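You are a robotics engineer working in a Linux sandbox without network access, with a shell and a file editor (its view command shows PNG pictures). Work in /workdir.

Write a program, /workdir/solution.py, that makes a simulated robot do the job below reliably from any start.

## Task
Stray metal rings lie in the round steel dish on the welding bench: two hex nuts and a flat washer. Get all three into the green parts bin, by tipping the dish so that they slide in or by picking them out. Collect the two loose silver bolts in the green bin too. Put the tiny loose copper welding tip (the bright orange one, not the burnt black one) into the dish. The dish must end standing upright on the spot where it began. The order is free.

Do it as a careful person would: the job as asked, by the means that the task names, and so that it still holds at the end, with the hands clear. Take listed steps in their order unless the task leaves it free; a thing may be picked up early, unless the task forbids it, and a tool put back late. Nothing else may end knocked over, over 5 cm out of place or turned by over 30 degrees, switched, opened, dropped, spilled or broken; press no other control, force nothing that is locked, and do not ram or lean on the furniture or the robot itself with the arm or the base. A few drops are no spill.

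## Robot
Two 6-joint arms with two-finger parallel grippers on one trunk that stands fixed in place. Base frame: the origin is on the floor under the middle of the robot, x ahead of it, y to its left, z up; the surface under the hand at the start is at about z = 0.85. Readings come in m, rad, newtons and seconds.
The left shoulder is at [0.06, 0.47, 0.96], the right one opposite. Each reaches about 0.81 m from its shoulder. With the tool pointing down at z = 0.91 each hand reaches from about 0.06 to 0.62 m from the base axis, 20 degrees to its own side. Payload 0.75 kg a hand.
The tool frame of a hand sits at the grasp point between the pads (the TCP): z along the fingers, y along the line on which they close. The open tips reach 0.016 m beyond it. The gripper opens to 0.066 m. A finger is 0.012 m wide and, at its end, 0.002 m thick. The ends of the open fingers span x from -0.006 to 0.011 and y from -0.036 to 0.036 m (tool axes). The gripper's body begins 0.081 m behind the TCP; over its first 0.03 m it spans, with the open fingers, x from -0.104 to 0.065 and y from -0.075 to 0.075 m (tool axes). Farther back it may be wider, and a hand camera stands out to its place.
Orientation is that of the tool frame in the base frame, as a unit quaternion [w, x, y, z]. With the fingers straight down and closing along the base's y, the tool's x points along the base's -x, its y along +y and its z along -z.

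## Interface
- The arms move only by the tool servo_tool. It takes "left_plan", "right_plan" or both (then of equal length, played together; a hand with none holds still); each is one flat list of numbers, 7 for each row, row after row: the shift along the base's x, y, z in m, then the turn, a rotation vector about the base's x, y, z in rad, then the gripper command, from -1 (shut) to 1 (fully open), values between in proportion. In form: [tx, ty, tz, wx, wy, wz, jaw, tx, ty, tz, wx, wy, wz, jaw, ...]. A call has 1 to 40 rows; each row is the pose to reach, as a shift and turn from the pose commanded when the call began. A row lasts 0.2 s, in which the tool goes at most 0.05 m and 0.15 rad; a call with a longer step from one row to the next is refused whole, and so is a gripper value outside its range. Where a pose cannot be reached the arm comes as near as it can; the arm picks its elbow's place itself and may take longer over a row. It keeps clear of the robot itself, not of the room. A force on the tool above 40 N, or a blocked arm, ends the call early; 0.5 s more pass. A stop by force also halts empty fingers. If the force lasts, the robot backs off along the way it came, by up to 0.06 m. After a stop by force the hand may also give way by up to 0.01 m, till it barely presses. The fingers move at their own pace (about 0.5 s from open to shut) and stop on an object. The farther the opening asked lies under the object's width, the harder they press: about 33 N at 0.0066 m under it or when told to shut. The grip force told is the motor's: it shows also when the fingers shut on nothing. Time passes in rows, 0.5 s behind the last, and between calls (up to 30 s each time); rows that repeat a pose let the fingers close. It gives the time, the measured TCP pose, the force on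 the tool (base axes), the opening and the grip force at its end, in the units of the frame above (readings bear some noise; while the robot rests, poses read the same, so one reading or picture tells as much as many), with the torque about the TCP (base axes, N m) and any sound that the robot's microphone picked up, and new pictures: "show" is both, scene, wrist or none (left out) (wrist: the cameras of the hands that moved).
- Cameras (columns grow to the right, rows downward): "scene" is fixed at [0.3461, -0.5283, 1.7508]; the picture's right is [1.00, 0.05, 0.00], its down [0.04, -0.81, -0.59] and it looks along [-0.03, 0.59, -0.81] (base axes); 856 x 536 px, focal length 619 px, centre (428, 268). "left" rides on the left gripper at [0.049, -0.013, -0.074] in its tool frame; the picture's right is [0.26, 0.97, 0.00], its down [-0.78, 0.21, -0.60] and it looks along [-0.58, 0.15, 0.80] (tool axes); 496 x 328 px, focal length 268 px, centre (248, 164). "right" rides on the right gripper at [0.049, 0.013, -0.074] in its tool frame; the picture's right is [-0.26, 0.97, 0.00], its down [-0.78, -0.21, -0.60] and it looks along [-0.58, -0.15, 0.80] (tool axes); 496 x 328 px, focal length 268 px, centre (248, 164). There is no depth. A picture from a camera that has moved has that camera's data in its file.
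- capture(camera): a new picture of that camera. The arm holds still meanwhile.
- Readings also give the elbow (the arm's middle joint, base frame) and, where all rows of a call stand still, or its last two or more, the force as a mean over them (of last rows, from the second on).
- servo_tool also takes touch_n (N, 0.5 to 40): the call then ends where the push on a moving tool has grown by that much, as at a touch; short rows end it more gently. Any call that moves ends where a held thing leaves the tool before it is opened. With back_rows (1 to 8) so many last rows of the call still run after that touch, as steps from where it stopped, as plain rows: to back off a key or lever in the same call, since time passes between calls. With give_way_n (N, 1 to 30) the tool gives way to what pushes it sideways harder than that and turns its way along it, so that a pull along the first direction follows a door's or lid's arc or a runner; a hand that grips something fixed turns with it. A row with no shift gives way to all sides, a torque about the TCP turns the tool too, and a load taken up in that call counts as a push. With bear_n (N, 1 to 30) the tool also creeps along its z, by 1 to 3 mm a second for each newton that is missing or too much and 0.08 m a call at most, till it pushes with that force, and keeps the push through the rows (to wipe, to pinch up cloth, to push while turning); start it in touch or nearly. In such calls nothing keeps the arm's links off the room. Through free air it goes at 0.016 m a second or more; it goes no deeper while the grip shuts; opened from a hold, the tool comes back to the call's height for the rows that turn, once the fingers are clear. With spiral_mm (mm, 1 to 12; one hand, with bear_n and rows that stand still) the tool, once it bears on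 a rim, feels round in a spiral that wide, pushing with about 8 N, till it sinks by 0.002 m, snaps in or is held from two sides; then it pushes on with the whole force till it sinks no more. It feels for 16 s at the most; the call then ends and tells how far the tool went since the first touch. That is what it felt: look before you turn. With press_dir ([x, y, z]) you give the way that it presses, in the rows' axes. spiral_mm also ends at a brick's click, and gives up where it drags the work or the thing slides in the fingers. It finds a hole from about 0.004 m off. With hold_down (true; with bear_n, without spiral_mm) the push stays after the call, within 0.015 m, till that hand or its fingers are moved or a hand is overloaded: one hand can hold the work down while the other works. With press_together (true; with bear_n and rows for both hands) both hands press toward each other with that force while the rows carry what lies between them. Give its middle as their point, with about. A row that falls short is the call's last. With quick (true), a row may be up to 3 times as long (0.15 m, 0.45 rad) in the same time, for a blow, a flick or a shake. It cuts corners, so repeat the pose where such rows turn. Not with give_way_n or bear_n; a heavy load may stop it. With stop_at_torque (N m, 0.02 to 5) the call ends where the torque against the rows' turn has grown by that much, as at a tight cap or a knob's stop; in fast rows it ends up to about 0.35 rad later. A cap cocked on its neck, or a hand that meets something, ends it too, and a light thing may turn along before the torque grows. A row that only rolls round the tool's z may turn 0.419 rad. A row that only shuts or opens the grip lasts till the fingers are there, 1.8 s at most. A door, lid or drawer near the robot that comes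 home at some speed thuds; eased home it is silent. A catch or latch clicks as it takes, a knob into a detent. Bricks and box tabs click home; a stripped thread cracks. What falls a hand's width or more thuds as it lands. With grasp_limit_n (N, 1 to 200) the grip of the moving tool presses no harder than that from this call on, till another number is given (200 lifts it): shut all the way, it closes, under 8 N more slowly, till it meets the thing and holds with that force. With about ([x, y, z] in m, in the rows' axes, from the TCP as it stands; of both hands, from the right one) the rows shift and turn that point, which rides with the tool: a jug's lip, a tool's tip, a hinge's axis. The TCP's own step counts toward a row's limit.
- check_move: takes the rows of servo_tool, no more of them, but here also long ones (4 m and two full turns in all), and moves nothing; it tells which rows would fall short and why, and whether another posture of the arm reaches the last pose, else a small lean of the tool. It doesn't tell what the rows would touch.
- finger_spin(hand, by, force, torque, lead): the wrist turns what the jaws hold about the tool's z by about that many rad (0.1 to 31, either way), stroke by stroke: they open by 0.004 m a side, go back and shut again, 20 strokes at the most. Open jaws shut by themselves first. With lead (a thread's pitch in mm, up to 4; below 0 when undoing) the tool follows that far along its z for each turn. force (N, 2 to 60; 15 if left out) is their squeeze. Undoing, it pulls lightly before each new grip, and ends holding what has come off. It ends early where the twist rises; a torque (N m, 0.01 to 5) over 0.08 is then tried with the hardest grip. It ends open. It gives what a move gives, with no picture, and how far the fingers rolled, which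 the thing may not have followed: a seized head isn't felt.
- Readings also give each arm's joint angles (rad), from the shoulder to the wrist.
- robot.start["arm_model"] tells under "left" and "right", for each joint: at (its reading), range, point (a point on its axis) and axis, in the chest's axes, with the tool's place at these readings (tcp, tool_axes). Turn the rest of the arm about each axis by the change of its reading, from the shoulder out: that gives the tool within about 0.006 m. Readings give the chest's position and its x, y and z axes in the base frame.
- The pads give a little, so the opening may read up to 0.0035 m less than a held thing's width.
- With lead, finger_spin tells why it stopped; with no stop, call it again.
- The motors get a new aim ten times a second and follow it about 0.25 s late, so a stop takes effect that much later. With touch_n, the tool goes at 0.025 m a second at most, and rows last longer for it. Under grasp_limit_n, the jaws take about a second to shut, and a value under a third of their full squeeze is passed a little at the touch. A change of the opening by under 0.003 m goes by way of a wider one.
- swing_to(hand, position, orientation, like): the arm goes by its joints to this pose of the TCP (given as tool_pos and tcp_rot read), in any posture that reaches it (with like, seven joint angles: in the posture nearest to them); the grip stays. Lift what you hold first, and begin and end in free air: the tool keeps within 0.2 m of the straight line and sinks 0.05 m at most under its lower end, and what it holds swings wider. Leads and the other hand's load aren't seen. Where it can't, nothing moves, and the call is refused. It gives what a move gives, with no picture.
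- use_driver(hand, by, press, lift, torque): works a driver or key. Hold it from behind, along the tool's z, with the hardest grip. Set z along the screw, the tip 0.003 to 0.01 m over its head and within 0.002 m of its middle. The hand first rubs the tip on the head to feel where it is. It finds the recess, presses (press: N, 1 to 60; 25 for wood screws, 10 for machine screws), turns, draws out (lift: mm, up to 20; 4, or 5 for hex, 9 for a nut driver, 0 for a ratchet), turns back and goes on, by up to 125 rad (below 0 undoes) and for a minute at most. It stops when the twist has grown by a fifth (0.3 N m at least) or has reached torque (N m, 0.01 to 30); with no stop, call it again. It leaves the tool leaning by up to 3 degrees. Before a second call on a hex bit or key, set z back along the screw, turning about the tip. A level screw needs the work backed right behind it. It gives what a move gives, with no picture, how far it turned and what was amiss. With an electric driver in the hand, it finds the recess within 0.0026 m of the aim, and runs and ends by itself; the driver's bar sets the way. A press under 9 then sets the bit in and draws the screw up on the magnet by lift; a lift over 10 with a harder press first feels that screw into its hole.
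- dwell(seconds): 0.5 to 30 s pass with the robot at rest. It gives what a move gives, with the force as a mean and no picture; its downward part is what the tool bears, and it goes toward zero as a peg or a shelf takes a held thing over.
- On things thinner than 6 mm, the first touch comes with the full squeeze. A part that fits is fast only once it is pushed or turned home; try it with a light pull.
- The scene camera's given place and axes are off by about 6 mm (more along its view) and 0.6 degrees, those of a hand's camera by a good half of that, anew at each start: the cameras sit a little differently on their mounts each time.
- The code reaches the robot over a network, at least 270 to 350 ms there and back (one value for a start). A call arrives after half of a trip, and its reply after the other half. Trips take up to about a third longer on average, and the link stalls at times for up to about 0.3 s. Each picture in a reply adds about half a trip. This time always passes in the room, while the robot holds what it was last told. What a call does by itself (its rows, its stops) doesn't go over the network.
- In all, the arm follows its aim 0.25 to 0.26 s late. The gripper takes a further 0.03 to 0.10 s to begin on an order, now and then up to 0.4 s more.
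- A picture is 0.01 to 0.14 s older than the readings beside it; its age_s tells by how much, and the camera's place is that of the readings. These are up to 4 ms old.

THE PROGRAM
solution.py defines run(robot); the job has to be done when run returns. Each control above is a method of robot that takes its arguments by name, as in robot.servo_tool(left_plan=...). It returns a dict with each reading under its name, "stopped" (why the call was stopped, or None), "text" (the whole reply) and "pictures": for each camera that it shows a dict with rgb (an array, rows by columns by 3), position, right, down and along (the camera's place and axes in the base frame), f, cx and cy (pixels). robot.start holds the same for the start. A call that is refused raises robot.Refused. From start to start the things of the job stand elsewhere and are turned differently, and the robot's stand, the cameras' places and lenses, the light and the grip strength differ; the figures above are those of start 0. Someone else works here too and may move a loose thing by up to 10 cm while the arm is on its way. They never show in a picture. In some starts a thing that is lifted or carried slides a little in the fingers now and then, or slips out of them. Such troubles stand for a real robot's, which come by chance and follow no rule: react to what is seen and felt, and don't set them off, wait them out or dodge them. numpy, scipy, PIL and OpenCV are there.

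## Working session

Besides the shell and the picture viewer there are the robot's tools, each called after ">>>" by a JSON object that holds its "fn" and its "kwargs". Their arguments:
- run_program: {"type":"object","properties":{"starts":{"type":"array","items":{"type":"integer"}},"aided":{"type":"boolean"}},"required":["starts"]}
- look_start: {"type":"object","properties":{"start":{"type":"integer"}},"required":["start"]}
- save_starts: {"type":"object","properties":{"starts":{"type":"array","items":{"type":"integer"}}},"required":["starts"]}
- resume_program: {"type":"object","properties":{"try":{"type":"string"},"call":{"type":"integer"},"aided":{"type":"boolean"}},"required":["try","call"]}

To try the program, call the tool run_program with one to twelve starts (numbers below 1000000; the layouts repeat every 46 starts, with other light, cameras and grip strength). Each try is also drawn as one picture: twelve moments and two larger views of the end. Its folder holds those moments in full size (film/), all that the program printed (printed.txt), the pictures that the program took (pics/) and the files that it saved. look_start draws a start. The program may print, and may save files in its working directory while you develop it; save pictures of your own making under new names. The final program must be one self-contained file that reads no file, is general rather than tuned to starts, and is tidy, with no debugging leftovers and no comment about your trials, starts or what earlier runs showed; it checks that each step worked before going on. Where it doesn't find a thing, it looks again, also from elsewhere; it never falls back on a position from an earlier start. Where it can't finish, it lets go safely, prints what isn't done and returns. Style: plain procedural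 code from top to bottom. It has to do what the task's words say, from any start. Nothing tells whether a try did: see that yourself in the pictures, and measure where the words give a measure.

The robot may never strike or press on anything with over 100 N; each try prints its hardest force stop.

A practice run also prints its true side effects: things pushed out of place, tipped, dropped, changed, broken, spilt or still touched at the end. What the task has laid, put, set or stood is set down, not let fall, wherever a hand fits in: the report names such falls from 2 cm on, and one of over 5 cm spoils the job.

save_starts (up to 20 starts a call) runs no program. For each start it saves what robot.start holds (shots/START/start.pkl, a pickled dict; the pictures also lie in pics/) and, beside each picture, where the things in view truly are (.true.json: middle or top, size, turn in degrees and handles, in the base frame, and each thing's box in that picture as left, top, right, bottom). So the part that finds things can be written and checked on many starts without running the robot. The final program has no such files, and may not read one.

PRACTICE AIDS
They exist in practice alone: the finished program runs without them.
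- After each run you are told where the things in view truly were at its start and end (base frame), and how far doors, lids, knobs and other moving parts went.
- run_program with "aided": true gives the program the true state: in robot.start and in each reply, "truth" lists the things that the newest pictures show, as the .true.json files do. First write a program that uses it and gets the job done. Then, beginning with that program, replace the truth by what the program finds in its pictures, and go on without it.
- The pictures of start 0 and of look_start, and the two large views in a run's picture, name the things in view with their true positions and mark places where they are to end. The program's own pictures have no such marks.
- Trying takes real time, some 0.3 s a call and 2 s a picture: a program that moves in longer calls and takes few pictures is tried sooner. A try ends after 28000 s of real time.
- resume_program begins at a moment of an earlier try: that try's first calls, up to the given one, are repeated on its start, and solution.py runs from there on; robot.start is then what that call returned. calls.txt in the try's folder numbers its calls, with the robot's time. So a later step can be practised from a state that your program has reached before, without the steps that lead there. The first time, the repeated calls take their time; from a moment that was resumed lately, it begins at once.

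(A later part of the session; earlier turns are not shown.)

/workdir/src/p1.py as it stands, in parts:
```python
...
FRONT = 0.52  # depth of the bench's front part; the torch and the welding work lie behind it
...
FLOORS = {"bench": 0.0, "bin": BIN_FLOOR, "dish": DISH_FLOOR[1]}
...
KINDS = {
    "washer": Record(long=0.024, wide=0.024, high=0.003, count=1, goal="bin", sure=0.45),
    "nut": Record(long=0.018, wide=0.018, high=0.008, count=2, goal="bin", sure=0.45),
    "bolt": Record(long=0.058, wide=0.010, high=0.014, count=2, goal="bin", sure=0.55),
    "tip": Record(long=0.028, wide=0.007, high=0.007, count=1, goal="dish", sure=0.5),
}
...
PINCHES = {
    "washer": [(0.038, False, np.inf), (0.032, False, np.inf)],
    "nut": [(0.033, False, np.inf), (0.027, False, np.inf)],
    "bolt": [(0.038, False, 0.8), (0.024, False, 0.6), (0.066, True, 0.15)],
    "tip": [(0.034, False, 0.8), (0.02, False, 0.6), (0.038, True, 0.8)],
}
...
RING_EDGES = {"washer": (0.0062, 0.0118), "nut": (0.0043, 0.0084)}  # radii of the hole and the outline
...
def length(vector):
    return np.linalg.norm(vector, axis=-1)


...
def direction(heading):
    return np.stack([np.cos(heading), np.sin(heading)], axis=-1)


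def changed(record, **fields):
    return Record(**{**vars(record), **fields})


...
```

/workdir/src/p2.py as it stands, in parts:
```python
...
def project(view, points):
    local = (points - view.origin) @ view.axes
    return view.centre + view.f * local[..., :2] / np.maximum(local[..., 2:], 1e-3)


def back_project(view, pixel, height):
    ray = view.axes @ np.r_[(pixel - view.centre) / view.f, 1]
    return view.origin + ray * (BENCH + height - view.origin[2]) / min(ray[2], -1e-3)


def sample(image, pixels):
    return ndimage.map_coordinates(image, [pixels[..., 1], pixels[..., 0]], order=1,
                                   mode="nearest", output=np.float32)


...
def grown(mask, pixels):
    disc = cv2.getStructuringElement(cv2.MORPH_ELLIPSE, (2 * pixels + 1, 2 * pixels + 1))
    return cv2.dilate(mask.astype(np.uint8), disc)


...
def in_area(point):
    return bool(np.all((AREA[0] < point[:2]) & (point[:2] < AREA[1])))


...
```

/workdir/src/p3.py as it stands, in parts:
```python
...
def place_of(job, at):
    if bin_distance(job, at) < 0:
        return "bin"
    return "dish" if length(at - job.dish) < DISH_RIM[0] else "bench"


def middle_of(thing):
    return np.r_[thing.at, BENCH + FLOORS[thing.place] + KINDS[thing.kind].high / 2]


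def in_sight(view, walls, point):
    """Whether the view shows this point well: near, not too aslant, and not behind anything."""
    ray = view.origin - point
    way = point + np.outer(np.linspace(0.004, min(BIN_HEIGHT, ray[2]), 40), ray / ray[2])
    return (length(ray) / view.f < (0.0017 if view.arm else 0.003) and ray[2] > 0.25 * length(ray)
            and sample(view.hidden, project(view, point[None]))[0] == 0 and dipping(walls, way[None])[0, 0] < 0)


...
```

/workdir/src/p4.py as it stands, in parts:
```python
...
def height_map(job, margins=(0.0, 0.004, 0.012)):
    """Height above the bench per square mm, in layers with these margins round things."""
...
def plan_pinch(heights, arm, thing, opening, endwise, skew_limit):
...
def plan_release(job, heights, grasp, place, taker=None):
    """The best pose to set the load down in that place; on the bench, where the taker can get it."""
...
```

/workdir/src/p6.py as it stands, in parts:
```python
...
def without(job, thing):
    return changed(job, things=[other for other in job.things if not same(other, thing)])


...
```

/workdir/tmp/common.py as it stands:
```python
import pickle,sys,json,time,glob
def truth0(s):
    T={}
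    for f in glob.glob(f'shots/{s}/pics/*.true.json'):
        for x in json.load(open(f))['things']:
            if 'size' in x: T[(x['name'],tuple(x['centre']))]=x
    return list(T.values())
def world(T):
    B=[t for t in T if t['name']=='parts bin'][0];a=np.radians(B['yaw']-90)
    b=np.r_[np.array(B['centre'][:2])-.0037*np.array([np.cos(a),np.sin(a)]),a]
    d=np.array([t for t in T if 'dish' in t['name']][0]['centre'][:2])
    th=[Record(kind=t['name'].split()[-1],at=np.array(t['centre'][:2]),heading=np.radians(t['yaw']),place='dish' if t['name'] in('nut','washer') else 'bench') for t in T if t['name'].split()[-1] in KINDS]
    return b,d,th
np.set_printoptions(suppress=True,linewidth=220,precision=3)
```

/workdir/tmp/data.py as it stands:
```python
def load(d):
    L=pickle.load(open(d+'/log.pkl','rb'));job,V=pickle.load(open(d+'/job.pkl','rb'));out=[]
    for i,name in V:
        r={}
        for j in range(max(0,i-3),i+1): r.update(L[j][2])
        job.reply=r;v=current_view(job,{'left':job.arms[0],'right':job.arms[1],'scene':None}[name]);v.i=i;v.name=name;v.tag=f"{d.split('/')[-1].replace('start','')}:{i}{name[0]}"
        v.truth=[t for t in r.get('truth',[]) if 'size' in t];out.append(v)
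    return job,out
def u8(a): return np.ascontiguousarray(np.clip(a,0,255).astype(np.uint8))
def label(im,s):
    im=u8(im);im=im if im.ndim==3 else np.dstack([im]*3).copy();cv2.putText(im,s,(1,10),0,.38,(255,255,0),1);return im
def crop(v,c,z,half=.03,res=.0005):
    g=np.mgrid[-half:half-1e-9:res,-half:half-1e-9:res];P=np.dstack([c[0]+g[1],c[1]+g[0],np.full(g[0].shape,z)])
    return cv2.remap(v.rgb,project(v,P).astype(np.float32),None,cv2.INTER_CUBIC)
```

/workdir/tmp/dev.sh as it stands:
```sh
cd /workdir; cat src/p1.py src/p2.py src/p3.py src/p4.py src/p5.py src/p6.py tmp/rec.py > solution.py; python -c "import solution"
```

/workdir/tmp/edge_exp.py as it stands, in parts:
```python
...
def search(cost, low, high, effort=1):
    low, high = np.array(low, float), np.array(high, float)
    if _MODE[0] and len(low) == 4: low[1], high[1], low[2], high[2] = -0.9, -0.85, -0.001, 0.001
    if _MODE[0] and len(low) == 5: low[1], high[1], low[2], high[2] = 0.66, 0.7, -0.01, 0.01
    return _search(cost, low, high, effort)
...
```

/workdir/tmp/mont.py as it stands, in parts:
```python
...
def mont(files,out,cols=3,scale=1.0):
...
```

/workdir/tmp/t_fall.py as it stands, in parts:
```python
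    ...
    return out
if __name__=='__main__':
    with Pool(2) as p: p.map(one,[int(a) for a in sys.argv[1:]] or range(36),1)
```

>>> {"fn": "run_program", "kwargs": {"starts": [101,47,55,60,65,72], "aided": true}}

```text
start 101: the program ran to its end; ended at 215 s after 72 calls; force stops 0; side effects: none; picture: runs/024_start101/film.png
truly, at the start (base frame, m): washer middle [0.42, -0.075, 0.865], turned -90.0 degrees; parts bin middle [0.531, 0.142, 0.912], turned 107.0 degrees; nut middle [0.444, -0.115, 0.868], turned -90.0 degrees; nut middle [0.396, -0.115, 0.868], turned -90.0 degrees; bolt middle [0.422, 0.421, 0.859], turned -175.0 degrees; bolt middle [0.384, 0.328, 0.859], turned -77.0 degrees; new contact tip middle [0.616, -0.07, 0.853], turned -174.0 degrees; steel parts dish middle [0.42, -0.095, 0.871], turned -90.0 degrees
truly, at the end (base frame, m): washer middle [0.42, -0.075, 0.865], turned -90.0 degrees; parts bin middle [0.531, 0.142, 0.912], turned 107.0 degrees; nut middle [0.444, -0.115, 0.868], turned -90.0 degrees; nut middle [0.396, -0.115, 0.868], turned -90.0 degrees; bolt middle [0.422, 0.421, 0.859], turned -175.0 degrees; bolt middle [0.384, 0.328, 0.859], turned -77.0 degrees; new contact tip middle [0.616, -0.07, 0.853], turned -174.0 degrees; steel parts dish middle [0.42, -0.095, 0.871], turned -90.0 degrees
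truly, parts that move: vice jaw slides from 0 (shut) to 96 (open) mm: 0 at the start, 0 to 0 on the way, 0 at the end
nut bench 5.738457819934438 0.09323251012074474 [0.4557 0.3   ]
washer bench 6.727992845884991 0.14359702317087458 [ 0.397 -0.3  ]
nut dish 5.738459897343332 0.16136189569019047 [ 0.4225 -0.095 ]
Not done: 1 washer not known to be in the bin.
Not done: 2 nut not known to be in the bin.
Not done: 2 bolt not known to be in the bin.
Not done: 1 tip not known to be in the dish.

start 47: the program ran to its end; ended at 238 s after 76 calls; force stops 0; side effects: none; picture: runs/024_start47/film.png
truly, at the start (base frame, m): washer middle [0.42, -0.138, 0.865], turned -90.0 degrees; parts bin middle [0.532, 0.118, 0.912], turned 106.0 degrees; nut middle [0.444, -0.178, 0.868], turned -90.0 degrees; nut middle [0.396, -0.178, 0.868], turned -90.0 degrees; bolt middle [0.332, 0.18, 0.859], turned 67.0 degrees; bolt middle [0.472, 0.332, 0.859], turned -8.0 degrees; new contact tip middle [0.616, -0.091, 0.853], turned 96.0 degrees; steel parts dish middle [0.42, -0.158, 0.871], turned -90.0 degrees
truly, at the end (base frame, m): washer middle [0.42, -0.138, 0.865], turned -90.0 degrees; parts bin middle [0.532, 0.118, 0.912], turned 106.0 degrees; nut middle [0.444, -0.178, 0.868], turned -90.0 degrees; nut middle [0.396, -0.178, 0.868], turned -90.0 degrees; bolt middle [0.332, 0.18, 0.859], turned 67.0 degrees; bolt middle [0.472, 0.332, 0.859], turned -8.0 degrees; new contact tip middle [0.616, -0.091, 0.853], turned 96.0 degrees; steel parts dish middle [0.42, -0.158, 0.871], turned -90.0 degrees
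truly, parts that move: vice jaw slides from 0 (shut) to 96 (open) mm: 0 at the start, 0 to 0 on the way, 0 at the end
nut bench 5.732439558784568 0.08313070141424642 [0.4005 0.3   ]
washer bench 6.72659379133815 0.16481235073625766 [ 0.5463 -0.3   ]
nut dish 5.761502373097451 0.18646831581249468 [ 0.4275 -0.1494]
Not done: 1 washer not known to be in the bin.
Not done: 2 nut not known to be in the bin.
Not done: 2 bolt not known to be in the bin.
Not done: 1 tip not known to be in the dish.

start 55: the program ran to its end; ended at 235 s after 78 calls; force stops 0; side effects: none; picture: runs/024_start55/film.png
truly, at the start (base frame, m): washer middle [0.42, -0.075, 0.865], turned -90.0 degrees; parts bin middle [0.531, 0.142, 0.912], turned 107.0 degrees; nut middle [0.444, -0.115, 0.868], turned -90.0 degrees; nut middle [0.396, -0.115, 0.868], turned -90.0 degrees; bolt middle [0.422, 0.421, 0.859], turned -175.0 degrees; bolt middle [0.384, 0.328, 0.859], turned -77.0 degrees; new contact tip middle [0.616, -0.07, 0.853], turned -174.0 degrees; steel parts dish middle [0.42, -0.095, 0.871], turned -90.0 degrees
truly, at the end (base frame, m): washer middle [0.42, -0.075, 0.865], turned -90.0 degrees; parts bin middle [0.531, 0.142, 0.912], turned 107.0 degrees; nut middle [0.444, -0.115, 0.868], turned -90.0 degrees; nut middle [0.396, -0.115, 0.868], turned -90.0 degrees; bolt middle [0.422, 0.421, 0.859], turned -175.0 degrees; bolt middle [0.384, 0.328, 0.859], turned -77.0 degrees; new contact tip middle [0.616, -0.07, 0.853], turned -174.0 degrees; steel parts dish middle [0.42, -0.095, 0.871], turned -90.0 degrees; vice handle middle [0.267, 0.83, 0.928], turned to 0.0 degrees (shut 0.0, open 8640.0); vice jaw middle [0.441, 0.83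, 0.912], slid to 0.0 (shut 0.0, open 0.096)
truly, parts that move: vice handle turns from 0 (shut) to 8640 (open) degrees: 0 at the start, 0 to 0 on the way, 0 at the end; vice jaw slides from 0 (shut) to 96 (open) mm: 0 at the start, 0 to 0 on the way, 0 at the end
nut bench 5.725713988273579 0.09145190659615854 [0.4546 0.3   ]
washer bench 6.680914813940088 0.13831260798792133 [ 0.5266 -0.3   ]
nut dish 5.740544172920664 0.1831722709345319 [ 0.4224 -0.1006]
Not done: 1 washer not known to be in the bin.
Not done: 2 nut not known to be in the bin.
Not done: 2 bolt not known to be in the bin.
Not done: 1 tip not known to be in the dish.

start 60: the program ran to its end; ended at 220 s after 75 calls; force stops 0; side effects: none; picture: runs/024_start60/film.png
truly, at the start (base frame, m): washer middle [0.37, -0.048, 0.865], turned -90.0 degrees; parts bin middle [0.386, 0.164, 0.912], turned -117.0 degrees; nut middle [0.394, -0.088, 0.868], turned -90.0 degrees; nut middle [0.346, -0.088, 0.868], turned -90.0 degrees; bolt middle [0.253, 0.334, 0.859], turned -171.0 degrees; bolt middle [0.495, 0.361, 0.859], turned 5.0 degrees; new contact tip middle [0.526, 0.024, 0.853], turned 140.0 degrees; steel parts dish middle [0.37, -0.068, 0.871], turned -90.0 degrees
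truly, at the end (base frame, m): washer middle [0.37, -0.048, 0.865], turned -90.0 degrees; parts bin middle [0.386, 0.164, 0.912], turned -117.0 degrees; nut middle [0.394, -0.088, 0.868], turned -90.0 degrees; nut middle [0.346, -0.088, 0.868], turned -90.0 degrees; bolt middle [0.253, 0.334, 0.859], turned -171.0 degrees; bolt middle [0.495, 0.361, 0.859], turned 5.0 degrees; new contact tip middle [0.526, 0.024, 0.853], turned 140.0 degrees; steel parts dish middle [0.37, -0.068, 0.871], turned -90.0 degrees; vice handle middle [0.217, 0.83, 0.928], turned to 0.0 degrees (shut 0.0, open 8640.0); vice jaw middle [0.391, 0.83, 0.912], slid to 0.0 (shut 0.0, open 0.096)
truly, parts that move: vice handle turns from 0 (shut) to 8640 (open) degrees: 0 at the start, 0 to 0 on the way, 0 at the end; vice jaw slides from 0 (shut) to 96 (open) mm: 0 at the start, 0 to 0 on the way, 0 at the end
nut bench 5.747490822241823 0.07547814719496945 [ 0.5326 -0.3   ]
washer bench 6.760412008337164 0.1381086010908794 [ 0.3738 -0.3   ]
nut dish 5.763606482763103 0.1704711943846331 [ 0.3715 -0.0665]
Not done: 1 washer not known to be in the bin.
Not done: 2 nut not known to be in the bin.
Not done: 2 bolt not known to be in the bin.
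Not done: 1 tip not known to be in the dish.

start 65: the program ran to its end; ended at 213 s after 73 calls; force stops 0; side effects: none; picture: runs/024_start65/film.png
truly, at the start (base frame, m): washer middle [0.508, -0.18, 0.865], turned -90.0 degrees; parts bin middle [0.539, -0.015, 0.912], turned 101.0 degrees; nut middle [0.532, -0.22, 0.868], turned -90.0 degrees; nut middle [0.484, -0.22, 0.868], turned -90.0 degrees; bolt middle [0.48, 0.226, 0.859], turned -78.0 degrees; bolt middle [0.625, 0.151, 0.859], turned 111.0 degrees; new contact tip middle [0.667, -0.269, 0.853], turned -174.0 degrees; steel parts dish middle [0.508, -0.2, 0.871], turned -90.0 degrees
truly, at the end (base frame, m): washer middle [0.508, -0.18, 0.865], turned -90.0 degrees; parts bin middle [0.539, -0.015, 0.912], turned 101.0 degrees; nut middle [0.532, -0.22, 0.868], turned -90.0 degrees; nut middle [0.484, -0.22, 0.868], turned -90.0 degrees; bolt middle [0.48, 0.226, 0.859], turned -78.0 degrees; bolt middle [0.625, 0.151, 0.859], turned 111.0 degrees; new contact tip middle [0.667, -0.269, 0.853], turned -174.0 degrees; steel parts dish middle [0.508, -0.2, 0.871], turned -90.0 degrees
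truly, parts that move: vice handle turns from 0 (shut) to 8640 (open) degrees: 0 at the start, 0 to 0 on the way, 0 at the end
nut bench 5.842058109109358 0.0932239808178385 [ 0.392 -0.3  ]
washer bench 6.727286822635831 0.17378770505392582 [ 0.3924 -0.3   ]
nut dish 5.937669401713783 0.20544070798855835 [ 0.5042 -0.2014]
Not done: 1 washer not known to be in the bin.
Not done: 2 nut not known to be in the bin.
Not done: 2 bolt not known to be in the bin.
Not done: 1 tip not known to be in the dish.

start 72: the program ran to its end; ended at 217 s after 69 calls; force stops 0; side effects: none; picture: runs/024_start72/film.png
truly, at the start (base frame, m): washer middle [0.422, -0.18, 0.865], turned -90.0 degrees; parts bin middle [0.518, 0.081, 0.912], turned -142.0 degrees; nut middle [0.446, -0.22, 0.868], turned -90.0 degrees; nut middle [0.398, -0.22, 0.868], turned -90.0 degrees; bolt middle [0.254, 0.258, 0.859], turned 5.0 degrees; bolt middle [0.408, 0.292, 0.859], turned -7.0 degrees; new contact tip middle [0.539, -0.128, 0.853], turned -124.0 degrees; steel parts dish middle [0.422, -0.2, 0.871], turned -90.0 degrees; vice handle middle [0.217, 0.83, 0.928], turned to 0.0 degrees (shut 0.0, open 8640.0); vice jaw middle [0.392, 0.83, 0.912], slid to 0.0 (shut 0.0, open 0.096)
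truly, at the end (base frame, m): washer middle [0.422, -0.18, 0.865], turned -90.0 degrees; parts bin middle [0.518, 0.081, 0.912], turned -142.0 degrees; nut middle [0.446, -0.22, 0.868], turned -90.0 degrees; nut middle [0.398, -0.22, 0.868], turned -90.0 degrees; bolt middle [0.254, 0.258, 0.859], turned 5.0 degrees; bolt middle [0.408, 0.292, 0.859], turned -7.0 degrees; new contact tip middle [0.539, -0.128, 0.853], turned -124.0 degrees; steel parts dish middle [0.422, -0.2, 0.871], turned -90.0 degrees; vice handle middle [0.217, 0.83, 0.928], turned to 0.0 degrees (shut 0.0, open 8640.0); vice jaw middle [0.392, 0.83, 0.912], slid to 0.0 (shut 0.0, open 0.096)
truly, parts that move: vice handle turns from 0 (shut) to 8640 (open) degrees: 0 at the start, 0 to 0 on the way, 0 at the end; vice jaw slides from 0 (shut) to 96 (open) mm: 0 at the start, 0 to 0 on the way, 0 at the end
nut bench 5.856476900845221 0.09032496794824038 [ 0.5469 -0.3   ]
washer bench 6.729623730316902 0.17611017261820372 [ 0.5286 -0.3   ]
nut dish 5.8531844892933425 0.18939917272207565 [ 0.4269 -0.1986]
Not done: 1 washer not known to be in the bin.
Not done: 2 nut not known to be in the bin.
Not done: 2 bolt not known to be in the bin.
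Not done: 1 tip not known to be in the dish.
```

```bash
cd /workdir && export OMP_NUM_THREADS=1 OPENBLAS_NUM_THREADS=1 && cat > tmp/t_e0.py <<'E'
exec(''.join(open(f).read() for f in('src/p1.py','src/p2.py','src/p3.py','src/p4.py','src/p5.py','src/p6.py','tmp/common.py','tmp/data.py')))
_search=search;M=[0,0]
def search(cost, low, high, effort=1):
    low, high = np.array(low, float), np.array(high, float)
    k=len(low)-4;low[1],high[1],low[2],high[2]=M[k]-.01,M[k]+.01,-.001,.001
    return _search(cost, low, high, effort)
for s in(101,47):
    job=pickle.load(open(f'runs/024_start{s}/job.pkl','rb'))[0]
    for kind in('nut','washer'):
        thing=[t for t in job.things if t.kind==kind][0];j=without(job,thing);H=height_map(j)
        for a in(-.8,-.7,-.6,-.5,.5,.6,.7):
            M[:]=a,a-np.sign(a)*1.57
            G=[plan_pinch(H,arm,thing,*PINCHES[kind][0]) for arm in job.arms]
            print(s,kind,a,[(round(float(g.cost),2),[round(float(plan_release(j,H,g,p).cost),2) for p in('bench','dish')]) for g in G if g.cost<5])
E
python tmp/t_e0.py
```

```text
101 nut -0.8 []
101 nut -0.7 [(0.38, [0.19, 0.27])]
101 nut -0.6 [(0.27, [0.38, 0.34])]
101 nut -0.5 [(0.23, [5.61, 5.47])]
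101 nut 0.5 [(0.25, [0.21, 0.34])]
101 nut 0.6 [(0.29, [0.11, 0.27])]
101 nut 0.7 [(0.3, [0.14, 0.19]), (0.34, [0.1, 0.21])]
101 washer -0.8 [(1.44, [0.16, 0.25])]
101 washer -0.7 [(1.05, [0.2, 0.3])]
101 washer -0.6 [(0.8, [5.38, 0.33]), (0.78, [5.39, 0.37])]
101 washer -0.5 [(0.59, [5.62, 5.46]), (0.58, [5.63, 5.49])]
101 washer 0.5 [(0.61, [0.27, 0.35]), (0.58, [0.23, 0.37])]
101 washer 0.6 [(0.8, [0.16, 0.28]), (0.79, [0.15, 0.29])]
101 washer 0.7 [(1.06, [0.15, 0.23])]
47 nut -0.8 []
47 nut -0.7 []
47 nut -0.6 [(0.24, [0.38, 0.33])]
47 nut -0.5 [(0.2, [5.61, 5.47])]
47 nut 0.5 [(0.21, [0.21, 0.34])]
47 nut 0.6 [(0.25, [0.11, 0.27])]
47 nut 0.7 [(0.3, [0.1, 0.21])]
47 washer -0.8 [(1.44, [0.16, 0.25])]
47 washer -0.7 [(1.05, [0.2, 0.29])]
47 washer -0.6 [(0.78, [5.39, 0.36])]
47 washer -0.5 [(0.57, [5.63, 5.49])]
47 washer 0.5 [(0.59, [0.24, 0.36])]
47 washer 0.6 [(0.81, [0.15, 0.29])]
47 washer 0.7 [(1.06, [0.15, 0.23])]
```

```bash
cd /workdir && sed -i 's/= -0.9, -0.85, -0.001, 0.001/= 0.49, 0.51, -0.001, 0.001/; s/= 0.66, 0.7, -0.01, 0.01/= -1.08, -1.06, -0.001, 0.001/' tmp/edge_exp.py && sh tmp/dev.sh && cat tmp/edge_exp.py >> solution.py && python -c "import solution"
```

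```text
(no output)
```

>>> {"fn": "run_program", "kwargs": {"starts": [101,47,49,60,65,72], "aided": true}}

```text
start 101: the program ran to its end; ended at 591 s after 257 calls; force stops 0; side effects: none; picture: runs/025_start101/film.png
truly, at the start (base frame, m): washer middle [0.42, -0.075, 0.865], turned -90.0 degrees; parts bin middle [0.531, 0.142, 0.912], turned 107.0 degrees; nut middle [0.444, -0.115, 0.868], turned -90.0 degrees; nut middle [0.396, -0.115, 0.868], turned -90.0 degrees; bolt middle [0.422, 0.421, 0.859], turned -175.0 degrees; bolt middle [0.384, 0.328, 0.859], turned -77.0 degrees; new contact tip middle [0.616, -0.07, 0.853], turned -174.0 degrees; steel parts dish middle [0.42, -0.095, 0.871], turned -90.0 degrees
truly, at the end (base frame, m): washer middle [0.42, -0.074, 0.865], turned -87.0 degrees; parts bin middle [0.608, 0.202, 0.912], turned 107.0 degrees; nut middle [0.414, -0.091, 0.87], turned 3.0 degrees; nut middle [0.513, -0.266, 0.858], turned 64.0 degrees; bolt middle [0.422, 0.421, 0.859], turned -175.0 degrees; bolt middle [0.384, 0.328, 0.859], turned -77.0 degrees; new contact tip middle [0.616, -0.07, 0.853], turned -174.0 degrees; steel parts dish middle [0.42, -0.095, 0.871], turned -90.0 degrees
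truly, parts that move: vice jaw slides from 0 (shut) to 96 (open) mm: 0 at the start, 0 to 0 on the way, 0 at the end
nut bench 0.23808596139599553 0.20964037581587808 [ 0.5347 -0.3   ]
washer bench 0.515140622403883 0.20722169499233242 [ 0.5498 -0.3   ]
exp the fingers missed the washer
nut dish 0.14127276309986514 0.3119874523454591 [ 0.4316 -0.092 ]
Not done: 2 washer not known to be in the bin.
Not done: 4 nut not known to be in the bin.
Not done: 3 bolt not known to be in the bin.
Not done: 5 tip not known to be in the dish.

start 47: the program ran to its end; ended at 620 s after 243 calls; force stops 0; side effects: none; picture: runs/025_start47/film.png
truly, at the start (base frame, m): washer middle [0.42, -0.138, 0.865], turned -90.0 degrees; parts bin middle [0.532, 0.118, 0.912], turned 106.0 degrees; nut middle [0.444, -0.178, 0.868], turned -90.0 degrees; nut middle [0.396, -0.178, 0.868], turned -90.0 degrees; bolt middle [0.332, 0.18, 0.859], turned 67.0 degrees; bolt middle [0.472, 0.332, 0.859], turned -8.0 degrees; new contact tip middle [0.616, -0.091, 0.853], turned 96.0 degrees; steel parts dish middle [0.42, -0.158, 0.871], turned -90.0 degrees
truly, at the end (base frame, m): washer middle [0.456, -0.291, 0.862], turned -146.0 degrees; parts bin middle [0.532, 0.118, 0.912], turned 106.0 degrees; nut middle [0.414, -0.162, 0.872], turned 24.0 degrees; nut middle [0.549, -0.318, 0.854], turned 119.0 degrees; bolt middle [0.332, 0.18, 0.859], turned 67.0 degrees; bolt middle [0.472, 0.332, 0.859], turned -8.0 degrees; new contact tip middle [0.616, -0.091, 0.853], turned 96.0 degrees; steel parts dish middle [0.421, -0.157, 0.871], turned -90.0 degrees
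truly, parts that move: vice jaw slides from 0 (shut) to 96 (open) mm: 0 at the start, 0 to 0 on the way, 0 at the end; vice handle turns from 0 (shut) to 8640 (open) degrees: 0 at the start, 0 to 0 on the way, 0 at the end
nut bench 0.21117404666505918 0.21359166590763085 [ 0.5498 -0.3   ]
washer bench 0.5150230556502085 0.21258139992308378 [ 0.464  -0.2877]
nut dish 0.1314824765365227 0.30261784130059743 [ 0.427  -0.1535]
Not done: 1 washer not known to be in the bin.
Not done: 2 nut not known to be in the bin.
Not done: 2 bolt not known to be in the bin.
Not done: 1 tip not known to be in the dish.

start 49: the program ran to its end; ended at 626 s after 270 calls; force stops 0; side effects: none; picture: runs/025_start49/film.png
truly, at the start (base frame, m): washer middle [0.465, -0.18, 0.865], turned -90.0 degrees; parts bin middle [0.387, 0.002, 0.912], turned 104.0 degrees; nut middle [0.489, -0.22, 0.868], turned -90.0 degrees; nut middle [0.441, -0.22, 0.868], turned -90.0 degrees; bolt middle [0.466, 0.234, 0.859], turned -53.0 degrees; bolt middle [0.403, 0.309, 0.859], turned -103.0 degrees; new contact tip middle [0.592, -0.12, 0.853], turned -24.0 degrees; steel parts dish middle [0.465, -0.2, 0.871], turned -90.0 degrees
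truly, at the end (base frame, m): washer middle [0.35, -0.258, 0.862], turned -141.0 degrees; parts bin middle [0.387, 0.002, 0.912], turned 104.0 degrees; nut middle [0.462, -0.204, 0.872], turned -129.0 degrees; nut middle [0.346, -0.294, 0.858], turned -118.0 degrees; bolt middle [0.466, 0.234, 0.859], turned -53.0 degrees; bolt middle [0.403, 0.309, 0.859], turned -103.0 degrees; new contact tip middle [0.592, -0.12, 0.853], turned -24.0 degrees; steel parts dish middle [0.468, -0.196, 0.871], turned -90.0 degrees; vice handle middle [0.217, 0.83, 0.928], turned to 0.0 degrees (shut 0.0, open 8640.0); vice jaw middle [0.391, 0.83, 0.912], slid to 0.0 (shut 0.0, open 0.096)
truly, parts that move: vice handle turns from 0 (shut) to 8640 (open) degrees: 0 at the start, 0 to 0 on the way, 0 at the end; vice jaw slides from 0 (shut) to 96 (open) mm: 0 at the start, 0 to 0 on the way, 0 at the end; torch trigger slides from 0 (shut) to 4 (open) mm: -0 at the start, -0 to -0 on the way, -0 at the end
nut bench 0.3066965292088951 0.22435825497453807 [ 0.3511 -0.2868]
washer bench 0.5156582534098899 0.21626658063984858 [ 0.3528 -0.2555]
nut dish 0.13328978874745528 0.30153057680770745 [ 0.4719 -0.1955]
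Not done: 1 washer not known to be in the bin.
Not done: 2 nut not known to be in the bin.
Not done: 2 bolt not known to be in the bin.
Not done: 1 tip not known to be in the dish.

start 60: the program ran to its end; ended at 622 s after 257 calls; force stops 0; side effects: none; picture: runs/025_start60/film.png
truly, at the start (base frame, m): washer middle [0.37, -0.048, 0.865], turned -90.0 degrees; parts bin middle [0.386, 0.164, 0.912], turned -117.0 degrees; nut middle [0.394, -0.088, 0.868], turned -90.0 degrees; nut middle [0.346, -0.088, 0.868], turned -90.0 degrees; bolt middle [0.253, 0.334, 0.859], turned -171.0 degrees; bolt middle [0.495, 0.361, 0.859], turned 5.0 degrees; new contact tip middle [0.526, 0.024, 0.853], turned 140.0 degrees; steel parts dish middle [0.37, -0.068, 0.871], turned -90.0 degrees
truly, at the end (base frame, m): washer middle [0.522, -0.219, 0.862], turned -145.0 degrees; parts bin middle [0.386, 0.164, 0.912], turned -117.0 degrees; nut middle [0.352, -0.073, 0.868], turned 66.0 degrees; bolt middle [0.253, 0.334, 0.859], turned -171.0 degrees; bolt middle [0.495, 0.361, 0.859], turned 5.0 degrees; new contact tip middle [0.526, 0.024, 0.853], turned 140.0 degrees; steel parts dish middle [0.37, -0.066, 0.871], turned -90.0 degrees; vice handle middle [0.217, 0.83, 0.928], turned to 0.0 degrees (shut 0.0, open 8640.0); vice jaw middle [0.391, 0.83, 0.912], slid to 0.0 (shut 0.0, open 0.096)
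truly, parts that move: vice handle turns from 0 (shut) to 8640 (open) degrees: 0 at the start, 0 to 0 on the way, 0 at the end; vice jaw slides from 0 (shut) to 96 (open) mm: 0 at the start, 0 to 0 on the way, 0 at the end; torch trigger slides from 0 (shut) to 4 (open) mm: -0 at the start, -0 to -0 on the way, -0 at the end
nut bench 0.18442480153124632 0.2020425502117228 [ 0.5322 -0.2946]
washer bench 0.5150486217161809 0.20919289540727104 [ 0.5269 -0.2198]
nut dish 0.1122897595798456 0.29065339151223274 [ 0.3806 -0.0634]
Not done: 1 washer not known to be in the bin.
Not done: 2 nut not known to be in the bin.
Not done: 2 bolt not known to be in the bin.
Not done: 1 tip not known to be in the dish.

start 65: the program ran to its end; ended at 492 s after 191 calls; force stops 0; side effects: none; picture: runs/025_start65/film.png
truly, at the start (base frame, m): washer middle [0.508, -0.18, 0.865], turned -90.0 degrees; parts bin middle [0.539, -0.015, 0.912], turned 101.0 degrees; nut middle [0.532, -0.22, 0.868], turned -90.0 degrees; nut middle [0.484, -0.22, 0.868], turned -90.0 degrees; bolt middle [0.48, 0.226, 0.859], turned -78.0 degrees; bolt middle [0.625, 0.151, 0.859], turned 111.0 degrees; new contact tip middle [0.667, -0.269, 0.853], turned -174.0 degrees; steel parts dish middle [0.508, -0.2, 0.871], turned -90.0 degrees
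truly, at the end (base frame, m): washer middle [0.389, -0.258, 0.851], turned -58.0 degrees; parts bin middle [0.539, -0.015, 0.912], turned 101.0 degrees; nut middle [0.399, -0.3, 0.858], turned -178.0 degrees; nut middle [0.484, -0.22, 0.868], turned -90.0 degrees; bolt middle [0.48, 0.226, 0.859], turned -78.0 degrees; bolt middle [0.625, 0.151, 0.859], turned 111.0 degrees; new contact tip middle [0.667, -0.269, 0.853], turned -174.0 degrees; steel parts dish middle [0.508, -0.2, 0.871], turned -90.0 degrees
truly, parts that move: torch trigger slides from 0 (shut) to 4 (open) mm: -0 at the start, -0 to -0 on the way, -0 at the end
nut bench 0.19755826599452803 0.22611966112151788 [ 0.3929 -0.3   ]
washer bench 0.5147321858898742 0.22565332241880476 [ 0.3844 -0.2337]
nut dish 5.172355441041115 0.30443604378357125 [ 0.5079 -0.2   ]
Not done: 1 washer not known to be in the bin.
Not done: 2 nut not known to be in the bin.
Not done: 2 bolt not known to be in the bin.
Not done: 1 tip not known to be in the dish.

start 72: the program ran to its end; ended at 629 s after 250 calls; force stops 0; side effects: none; picture: runs/025_start72/film.png
truly, at the start (base frame, m): washer middle [0.422, -0.18, 0.865], turned -90.0 degrees; parts bin middle [0.518, 0.081, 0.912], turned -142.0 degrees; nut middle [0.446, -0.22, 0.868], turned -90.0 degrees; nut middle [0.398, -0.22, 0.868], turned -90.0 degrees; bolt middle [0.254, 0.258, 0.859], turned 5.0 degrees; bolt middle [0.408, 0.292, 0.859], turned -7.0 degrees; new contact tip middle [0.539, -0.128, 0.853], turned -124.0 degrees; steel parts dish middle [0.422, -0.2, 0.871], turned -90.0 degrees; vice handle middle [0.217, 0.83, 0.928], turned to 0.0 degrees (shut 0.0, open 8640.0); vice jaw middle [0.392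, 0.83, 0.912], slid to 0.0 (shut 0.0, open 0.096)
truly, at the end (base frame, m): washer middle [0.372, -0.069, 0.851], turned -55.0 degrees; parts bin middle [0.518, 0.081, 0.912], turned -142.0 degrees; nut middle [0.401, -0.171, 0.868], turned 43.0 degrees; nut middle [0.544, -0.31, 0.854], turned 134.0 degrees; bolt middle [0.254, 0.258, 0.859], turned 5.0 degrees; bolt middle [0.408, 0.292, 0.859], turned -7.0 degrees; new contact tip middle [0.539, -0.128, 0.853], turned -124.0 degrees; steel parts dish middle [0.423, -0.199, 0.871], turned -90.0 degrees; vice handle middle [0.217, 0.83, 0.928], turned to 0.0 degrees (shut 0.0, open 8640.0); vice jaw middle [0.392, 0.83, 0.912], slid to 0.0 (shut 0.0, open 0.096)
truly, parts that move: vice handle turns from 0 (shut) to 8640 (open) degrees: 0 at the start, 0 to 0 on the way, 0 at the end; vice jaw slides from 0 (shut) to 96 (open) mm: 0 at the start, 0 to 0 on the way, 0 at the end; torch trigger slides from 0 (shut) to 4 (open) mm: -0 at the start, -0 to -0 on the way, -0 at the end
nut bench 0.18028922519948334 0.21559044358699442 [ 0.5362 -0.3   ]
washer bench 0.5173496252952515 0.20667172187101837 [ 0.3708 -0.0512]
nut dish 0.13123436116450485 0.30259789310560437 [ 0.43   -0.2014]
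Not done: 1 washer not known to be in the bin.
Not done: 2 nut not known to be in the bin.
Not done: 2 bolt not known to be in the bin.
Not done: 1 tip not known to be in the dish.
```

```bash
cd /workdir && grep -E "calib|BINCHECK|SEEN|VIEW|SETBACK|GAP" runs/025_start101/notes.txt | cut -c1-250 | head -50; grep -h calib runs/02[0-5]*/notes.txt | cut -c1-30 | awk '{print $3,$4}' | tr '\n' ' '
```

```text
[6] VIEW left [0.5287 0.1384] 0.33 0.03
[9] VIEW left [0.5287 0.1384] 0.33 0.09
[13] VIEW left [0.5287 0.1384] 0.33 0.14
[17] VIEW left [0.5287 0.1384] 0.33 0.19
[21] VIEW right [0.5287 0.1384] 0.33 0.07
[27] VIEW right [0.5287 0.1384] 0.33 0.1
[31] VIEW right [0.5287 0.1384] 0.33 0.29
[34] VIEW right [0.5287 0.1384] 0.33 0.32
[41] calib [2.33, 2.89] [0.543  0.1439 6.5965] [ 1.1  0.6 -0.6 -1.5 -1.7 -2.5  2.2  2.1 -0.5 -7.1 -0.3  4.2]
[41] SEEN None dish [ 0.361 -0.161] tip bench [ 0.556 -0.133] 0.94; bolt bench [0.346 0.356] 0.93; bolt bench [0.31  0.265] 0.92; washer dish [ 0.354 -0.145] 0.73; nut dish [ 0.38  -0.186] 0.53; nut dish [ 0.329 -0.188] 0.49
[41] SEEN left dish None 
[41] SEEN left dish [ 0.4345 -0.092 ] nut dish [ 0.431 -0.071] 0.51
[41] SEEN left dish [ 0.436  -0.0905] bolt bench [0.391 0.33 ] 0.77; washer dish [ 0.435 -0.074] 0.48
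[41] SEEN left dish None 
[41] SEEN right dish None tip bench [ 0.594 -0.08 ] 0.91; nut dish [ 0.384 -0.112] 0.59; nut dish [ 0.43  -0.114] 0.48
[41] SEEN right dish None 
[41] SEEN right dish None 
[41] SEEN right dish None tip bench [ 0.591 -0.087] 0.92
[41] VIEW right [ 0.436  -0.0905] 0.2 0.22
[44] SEEN right dish [ 0.4135 -0.092 ] tip bench [ 0.593 -0.074] 0.87; washer dish [ 0.413 -0.076] 0.81; nut dish [ 0.435 -0.113] 0.76; nut dish [ 0.39  -0.112] 0.72
[44] VIEW left [ 0.4135 -0.092 ] 0.2 0.22
[50] BINCHECK 122 0
[53] SEEN left dish [ 0.43   -0.0935] washer dish [ 0.429 -0.075] 0.99; nut dish [ 0.407 -0.114] 0.85; tip bench [ 0.62  -0.066] 0.84; nut dish [ 0.454 -0.113] 0.72
[60] BINCHECK 122 0
[63] SEEN right dish None nut dish [ 0.402 -0.124] 0.56
[63] SETBACK regrasp
[76] SEEN right dish None nut dish [ 0.396 -0.121] 0.56
[90] SEEN right dish None nut dish [ 0.395 -0.121] 0.58; nut dish [ 0.44  -0.123] 0.46
[91] GAP nut 0.0152
[96] BINCHECK 122 0
[104] VIEW right [ 0.5347 -0.3   ] 0.2 0.21
[108] SEEN right dish None tip bench [ 0.605 -0.095] 0.89
[108] VIEW right [ 0.5347 -0.3   ] 0.2 0.25
[113] SEEN right dish None tip bench [ 0.595 -0.097] 0.86
[113] VIEW right [ 0.5347 -0.3   ] 0.2 0.26
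[118] BINCHECK 122 0
[121] SEEN right dish None 
[121] VIEW right [ 0.5347 -0.3   ] 0.27999999999999997 0.4
[127] SEEN right dish None 
[127] VIEW right [ 0.5347 -0.3   ] 0.27999999999999997 0.47
[131] SEEN right dish None tip bench [ 0.644 -0.083] 0.92
[131] VIEW right [ 0.43   -0.0935] 0.2 0.0
[134] SEEN right dish [ 0.418 -0.113] tip bench [ 0.606 -0.099] 0.84; nut dish [ 0.444 -0.13 ] 0.68; washer dish [ 0.423 -0.093] 0.55
[137] SEEN right dish None washer dish [ 0.421 -0.087] 0.35
[139] SEEN right dish None 
[152] SEEN right dish None washer dish [ 0.418 -0.078] 0.83
[165] SEEN right dish None washer dish [ 0.417 -0.078] 0.77
[166] GAP washer 0.0
[167] VIEW left [ 0.418 -0.113] 0.2 0.04
[173] BINCHECK 122 0
[0.97, 2.07] [0.78, 2.08] [0.97, 1.77] [0.68, 1.74] [0.91, 2.31] [0.88, 1.82] [0.75, 1.77] [0.94, 2.61] [0.81, 2.04] [0.73, 1.58] [0.92, 1.99] [1.0, 2.36] [0.94, 1.78] [0.63, 1.76] [1.09, 1.99] [0.86, 1.61] [0.99, 1.9] [0.99, 1.93] [0.8, 2.07] [0.9, 2.05] [0.8, 1.59] [1.03, 1.57] [0.84, 2.21] [0.88, 1.95] [0.75, 1.9] [0.83, 1.89] [0.99, 1.75] [0.99, 1.79] [0.84, 1.51] [0.94, 1.61] [2.33, 2.89] [0.86, 1.92] [0.79, 2.05] [1.06, 1.84] [0.82, 1.49] [0.93, 1.59] 
```

```bash
cd /workdir && export OMP_NUM_THREADS=1 OPENBLAS_NUM_THREADS=1 && cat > tmp/t_e1.py <<'E'
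exec(''.join(open(f).read() for f in('src/p1.py','src/p2.py','src/p3.py','src/p4.py','tmp/common.py','tmp/data.py')))
sys.path.insert(0,'tmp');from mont import mont
ims=[]
for d in sorted(glob.glob('runs/025_*')):
    job,V=load(d)
    for v in V:
        if v.arm is None: continue
        for t in v.truth:
            if t['name'] in RING_EDGES and 20<t['tilt']<160:
                c=np.array(t['centre'])+[.004,0,0];p=project(v,c)
                if length(c-v.origin)<.33 and sample(v.hidden,p[None])[0]==0:
                    im=cv2.resize(cv2.getRectSubPix(v.rgb,(56,56),tuple(map(float,p))),None,fx=2.2,fy=2.2,interpolation=cv2.INTER_CUBIC)
                    ims.append(label(im,v.tag[4:]+f" {t['tilt']}"))
print(len(ims));mont(ims,'tmp/v.png',12)
E
python tmp/t_e1.py
```

```text
70
```

View /workdir/tmp/v.png

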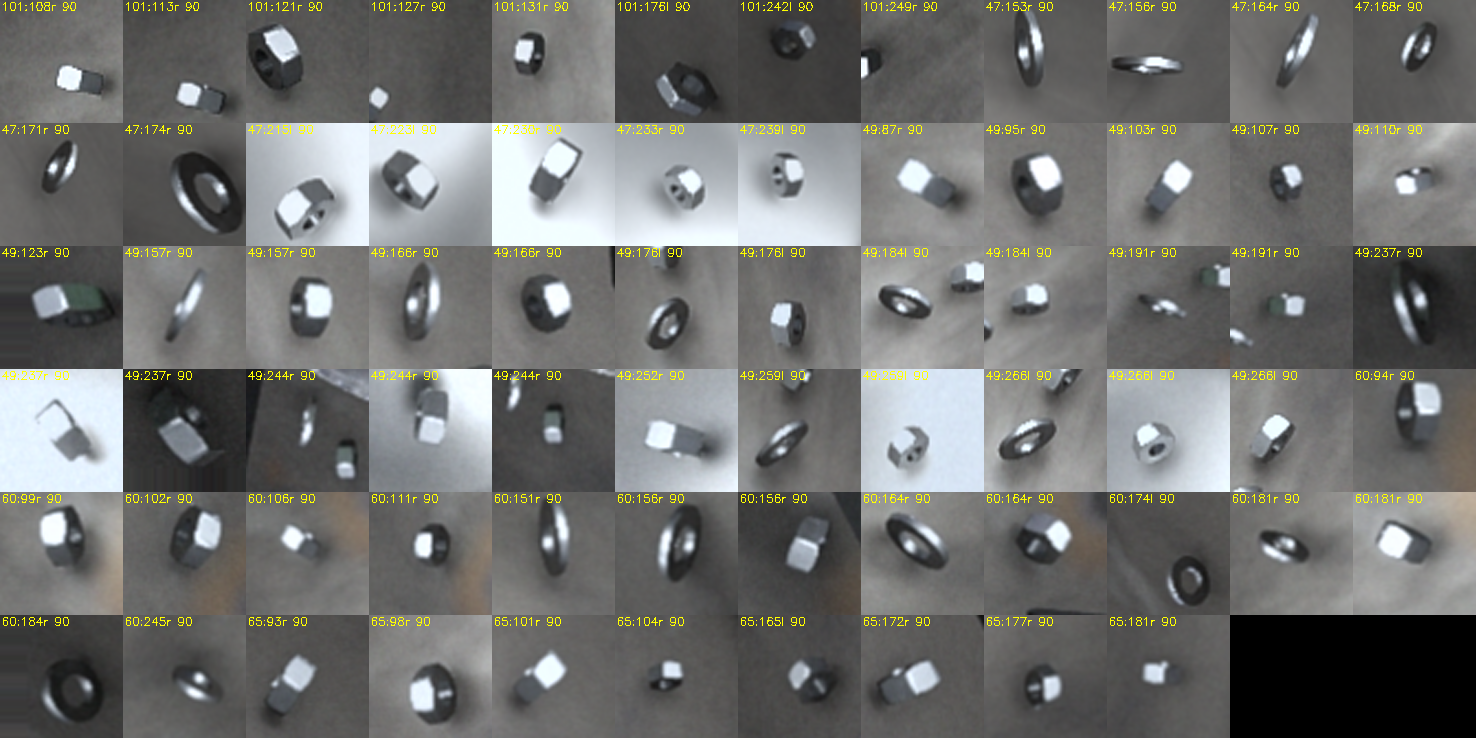

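```bash
cd /workdir && export OMP_NUM_THREADS=1 OPENBLAS_NUM_THREADS=1 && cat > tmp/upset.py <<'E'
def match_upset_rings(job, view, kind):
    """Rings that do not lie flat: lone, shiny, sharp-edged patches of about that kind's size."""
    size, found = KINDS[kind], []
    red, green, blue = cv2.split(cv2.GaussianBlur(view.rgb, (0, 0), 0.8))
    shade = np.log(green + 30)
    sharp = np.hypot(*np.gradient(shade - cv2.GaussianBlur(shade, (0, 0), 2))) > SHARP
    labels, _ = ndimage.label(grown(sharp | view.hidden, 2))
    for rows, columns in ndimage.value_indices(labels, ignore_value=0).values():
        pixel, radius = cv2.minEnclosingCircle(np.c_[columns, rows].astype(np.float32))
        shine = np.log(np.quantile(blue[rows, columns], 0.97) + 30) - np.log(np.median(sample(blue, pixel + radius * direction(np.arange(12) * np.pi / 6))) + 30)
        for place in ("bench", "dish"):
            middle = back_project(view, pixel, FLOORS[place] + 0.4 * size.long)
            across = 2 * (radius - 3) * ((middle - view.origin) @ view.axes[:, 2]) / view.f
            if 0.65 < across / size.long < 1.35 and place_of(job, middle[:2]) == place:
                found.append(Record(kind=kind, at=middle[:2], heading=0.0, place=place, score=0.46, across=across, shine=shine, pixel=pixel,
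                   fill=len(rows) / radius ** 2, ptp=np.ptp(shade[rows, columns]), red=np.quantile(((red + 80) / (blue + 80))[rows, columns], .9)))
    return found
SHARP=0.022
E
cat > tmp/t_e2.py <<'E'
exec(''.join(open(f).read() for f in('src/p1.py','src/p2.py','src/p3.py','src/p4.py','tmp/common.py','tmp/data.py','tmp/upset.py')))
from multiprocessing import Pool
cv2.setNumThreads(1)
def cut(v,p,s): return label(cv2.resize(cv2.getRectSubPix(v.rgb,(56,56),tuple(map(float,p))),(92,92),interpolation=cv2.INTER_CUBIC),s)
def one(d):
    job,V=load(d);R=[]
    for v in V:
        for t in v.truth:
            if 'dish' in t['name']: job.dish=np.array(t['centre'][:2])+[.004,0]
            if t['name']=='parts bin': a=np.radians(t['yaw']-90);job.bin=np.r_[np.array(t['centre'][:2])-.0037*direction(a)+[.004,0],a]
        if v.arm is None: continue
        walls=height_map(changed(job,things=[]))
        for kind in RING_EDGES:
            F=[f for f in match_upset_rings(job,v,kind) if place_of(job,f.at)==f.place and 0<f.at[0]-job.edge<FRONT and in_area(f.at) and in_sight(v,walls,middle_of(f))]
            for t in v.truth:
                c=np.array(t['centre'])+[.004,0,0]
                if t['name']==kind and 20<t['tilt']<160 and place_of(job,c[:2])!='bin' and c[2]<.88 and in_sight(v,walls,c) and length(c-v.origin)<.33 and not any(length(f.at-c[:2])<.02 for f in F):
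                    R.append(('miss',kind,None,cut(v,project(v,c),v.tag[1:])))
            for f in F:
                n=[t for t in v.truth if length(f.at-t['centre'][:2]-[.004,0])<.02 and max(t['size'])<.07]
                n=sorted(n,key=lambda t:t['name']!=kind);f.dist=length(middle_of(f)-v.origin)
                c='false' if not n else ('hit' if n[0]['name']==kind and 20<n[0]['tilt']<160 else n[0]['name'])
                R.append((c,kind,f,cut(v,f.pixel,v.tag[1:])))
    return R
if __name__=='__main__':
    with Pool(2) as p: R=sum(p.map(one,[d for d in sorted(sum((glob.glob(a) for a in sys.argv[1:]),[])) if d!='runs/025_start101'],1),[])
    pickle.dump(R,open('tmp/e2.pkl','wb'))
    import collections;print(collections.Counter((r[0],r[1]) for r in R))
E
python -c "import scipy;print(scipy.__version__)"; time python tmp/t_e2.py 'runs/025*' 'runs/021*'
cat > tmp/t_e3.py <<'E'
import pickle,sys,cv2,numpy as np
from types import SimpleNamespace as Record
sys.path.insert(0,'tmp');from mont import mont
R=pickle.load(open('tmp/e2.pkl','rb'));ims=[]
def lab(r):
    im=r[3].copy();f=r[2]
    if f: cv2.putText(im,f"{r[1][0]}{f.across*1e3:.0f} {f.shine:.2f} {f.fill:.1f}",(1,88),0,.36,(255,0,255),1)
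    return im
def add(L,n):
    global ims
    L=[lab(r) for r in L[:n]];ims+=L+[np.zeros((92,92,3),np.uint8)]*(-len(L)%16)
add(sorted([r for r in R if r[0]=='hit'],key=lambda r:r[2].shine),32)
add([r for r in R if r[0]=='miss'],16)
add(sorted([r for r in R if r[0] not in('hit','miss','nut','washer') and r[2].place=='bench'],key=lambda r:-r[2].shine),64)
add(sorted([r for r in R if r[0] not in('hit','miss','nut','washer') and r[2].place=='dish'],key=lambda r:-r[2].shine),16)
mont(ims,'tmp/v.png',16)
E
python tmp/t_e3.py
```

```text
1.16.1
Counter({('false', 'nut'): 382, ('nut', 'washer'): 285, ('nut', 'nut'): 223, ('false', 'washer'): 182, ('washer', 'washer'): 103, ('new contact tip', 'washer'): 81, ('washer', 'nut'): 52, ('hit', 'nut'): 22, ('hit', 'washer'): 21, ('miss', 'nut'): 18, ('new contact tip', 'nut'): 14, ('miss', 'washer'): 2})
real	1m25.721s
user	2m34.904s
sys	0m5.537s
```

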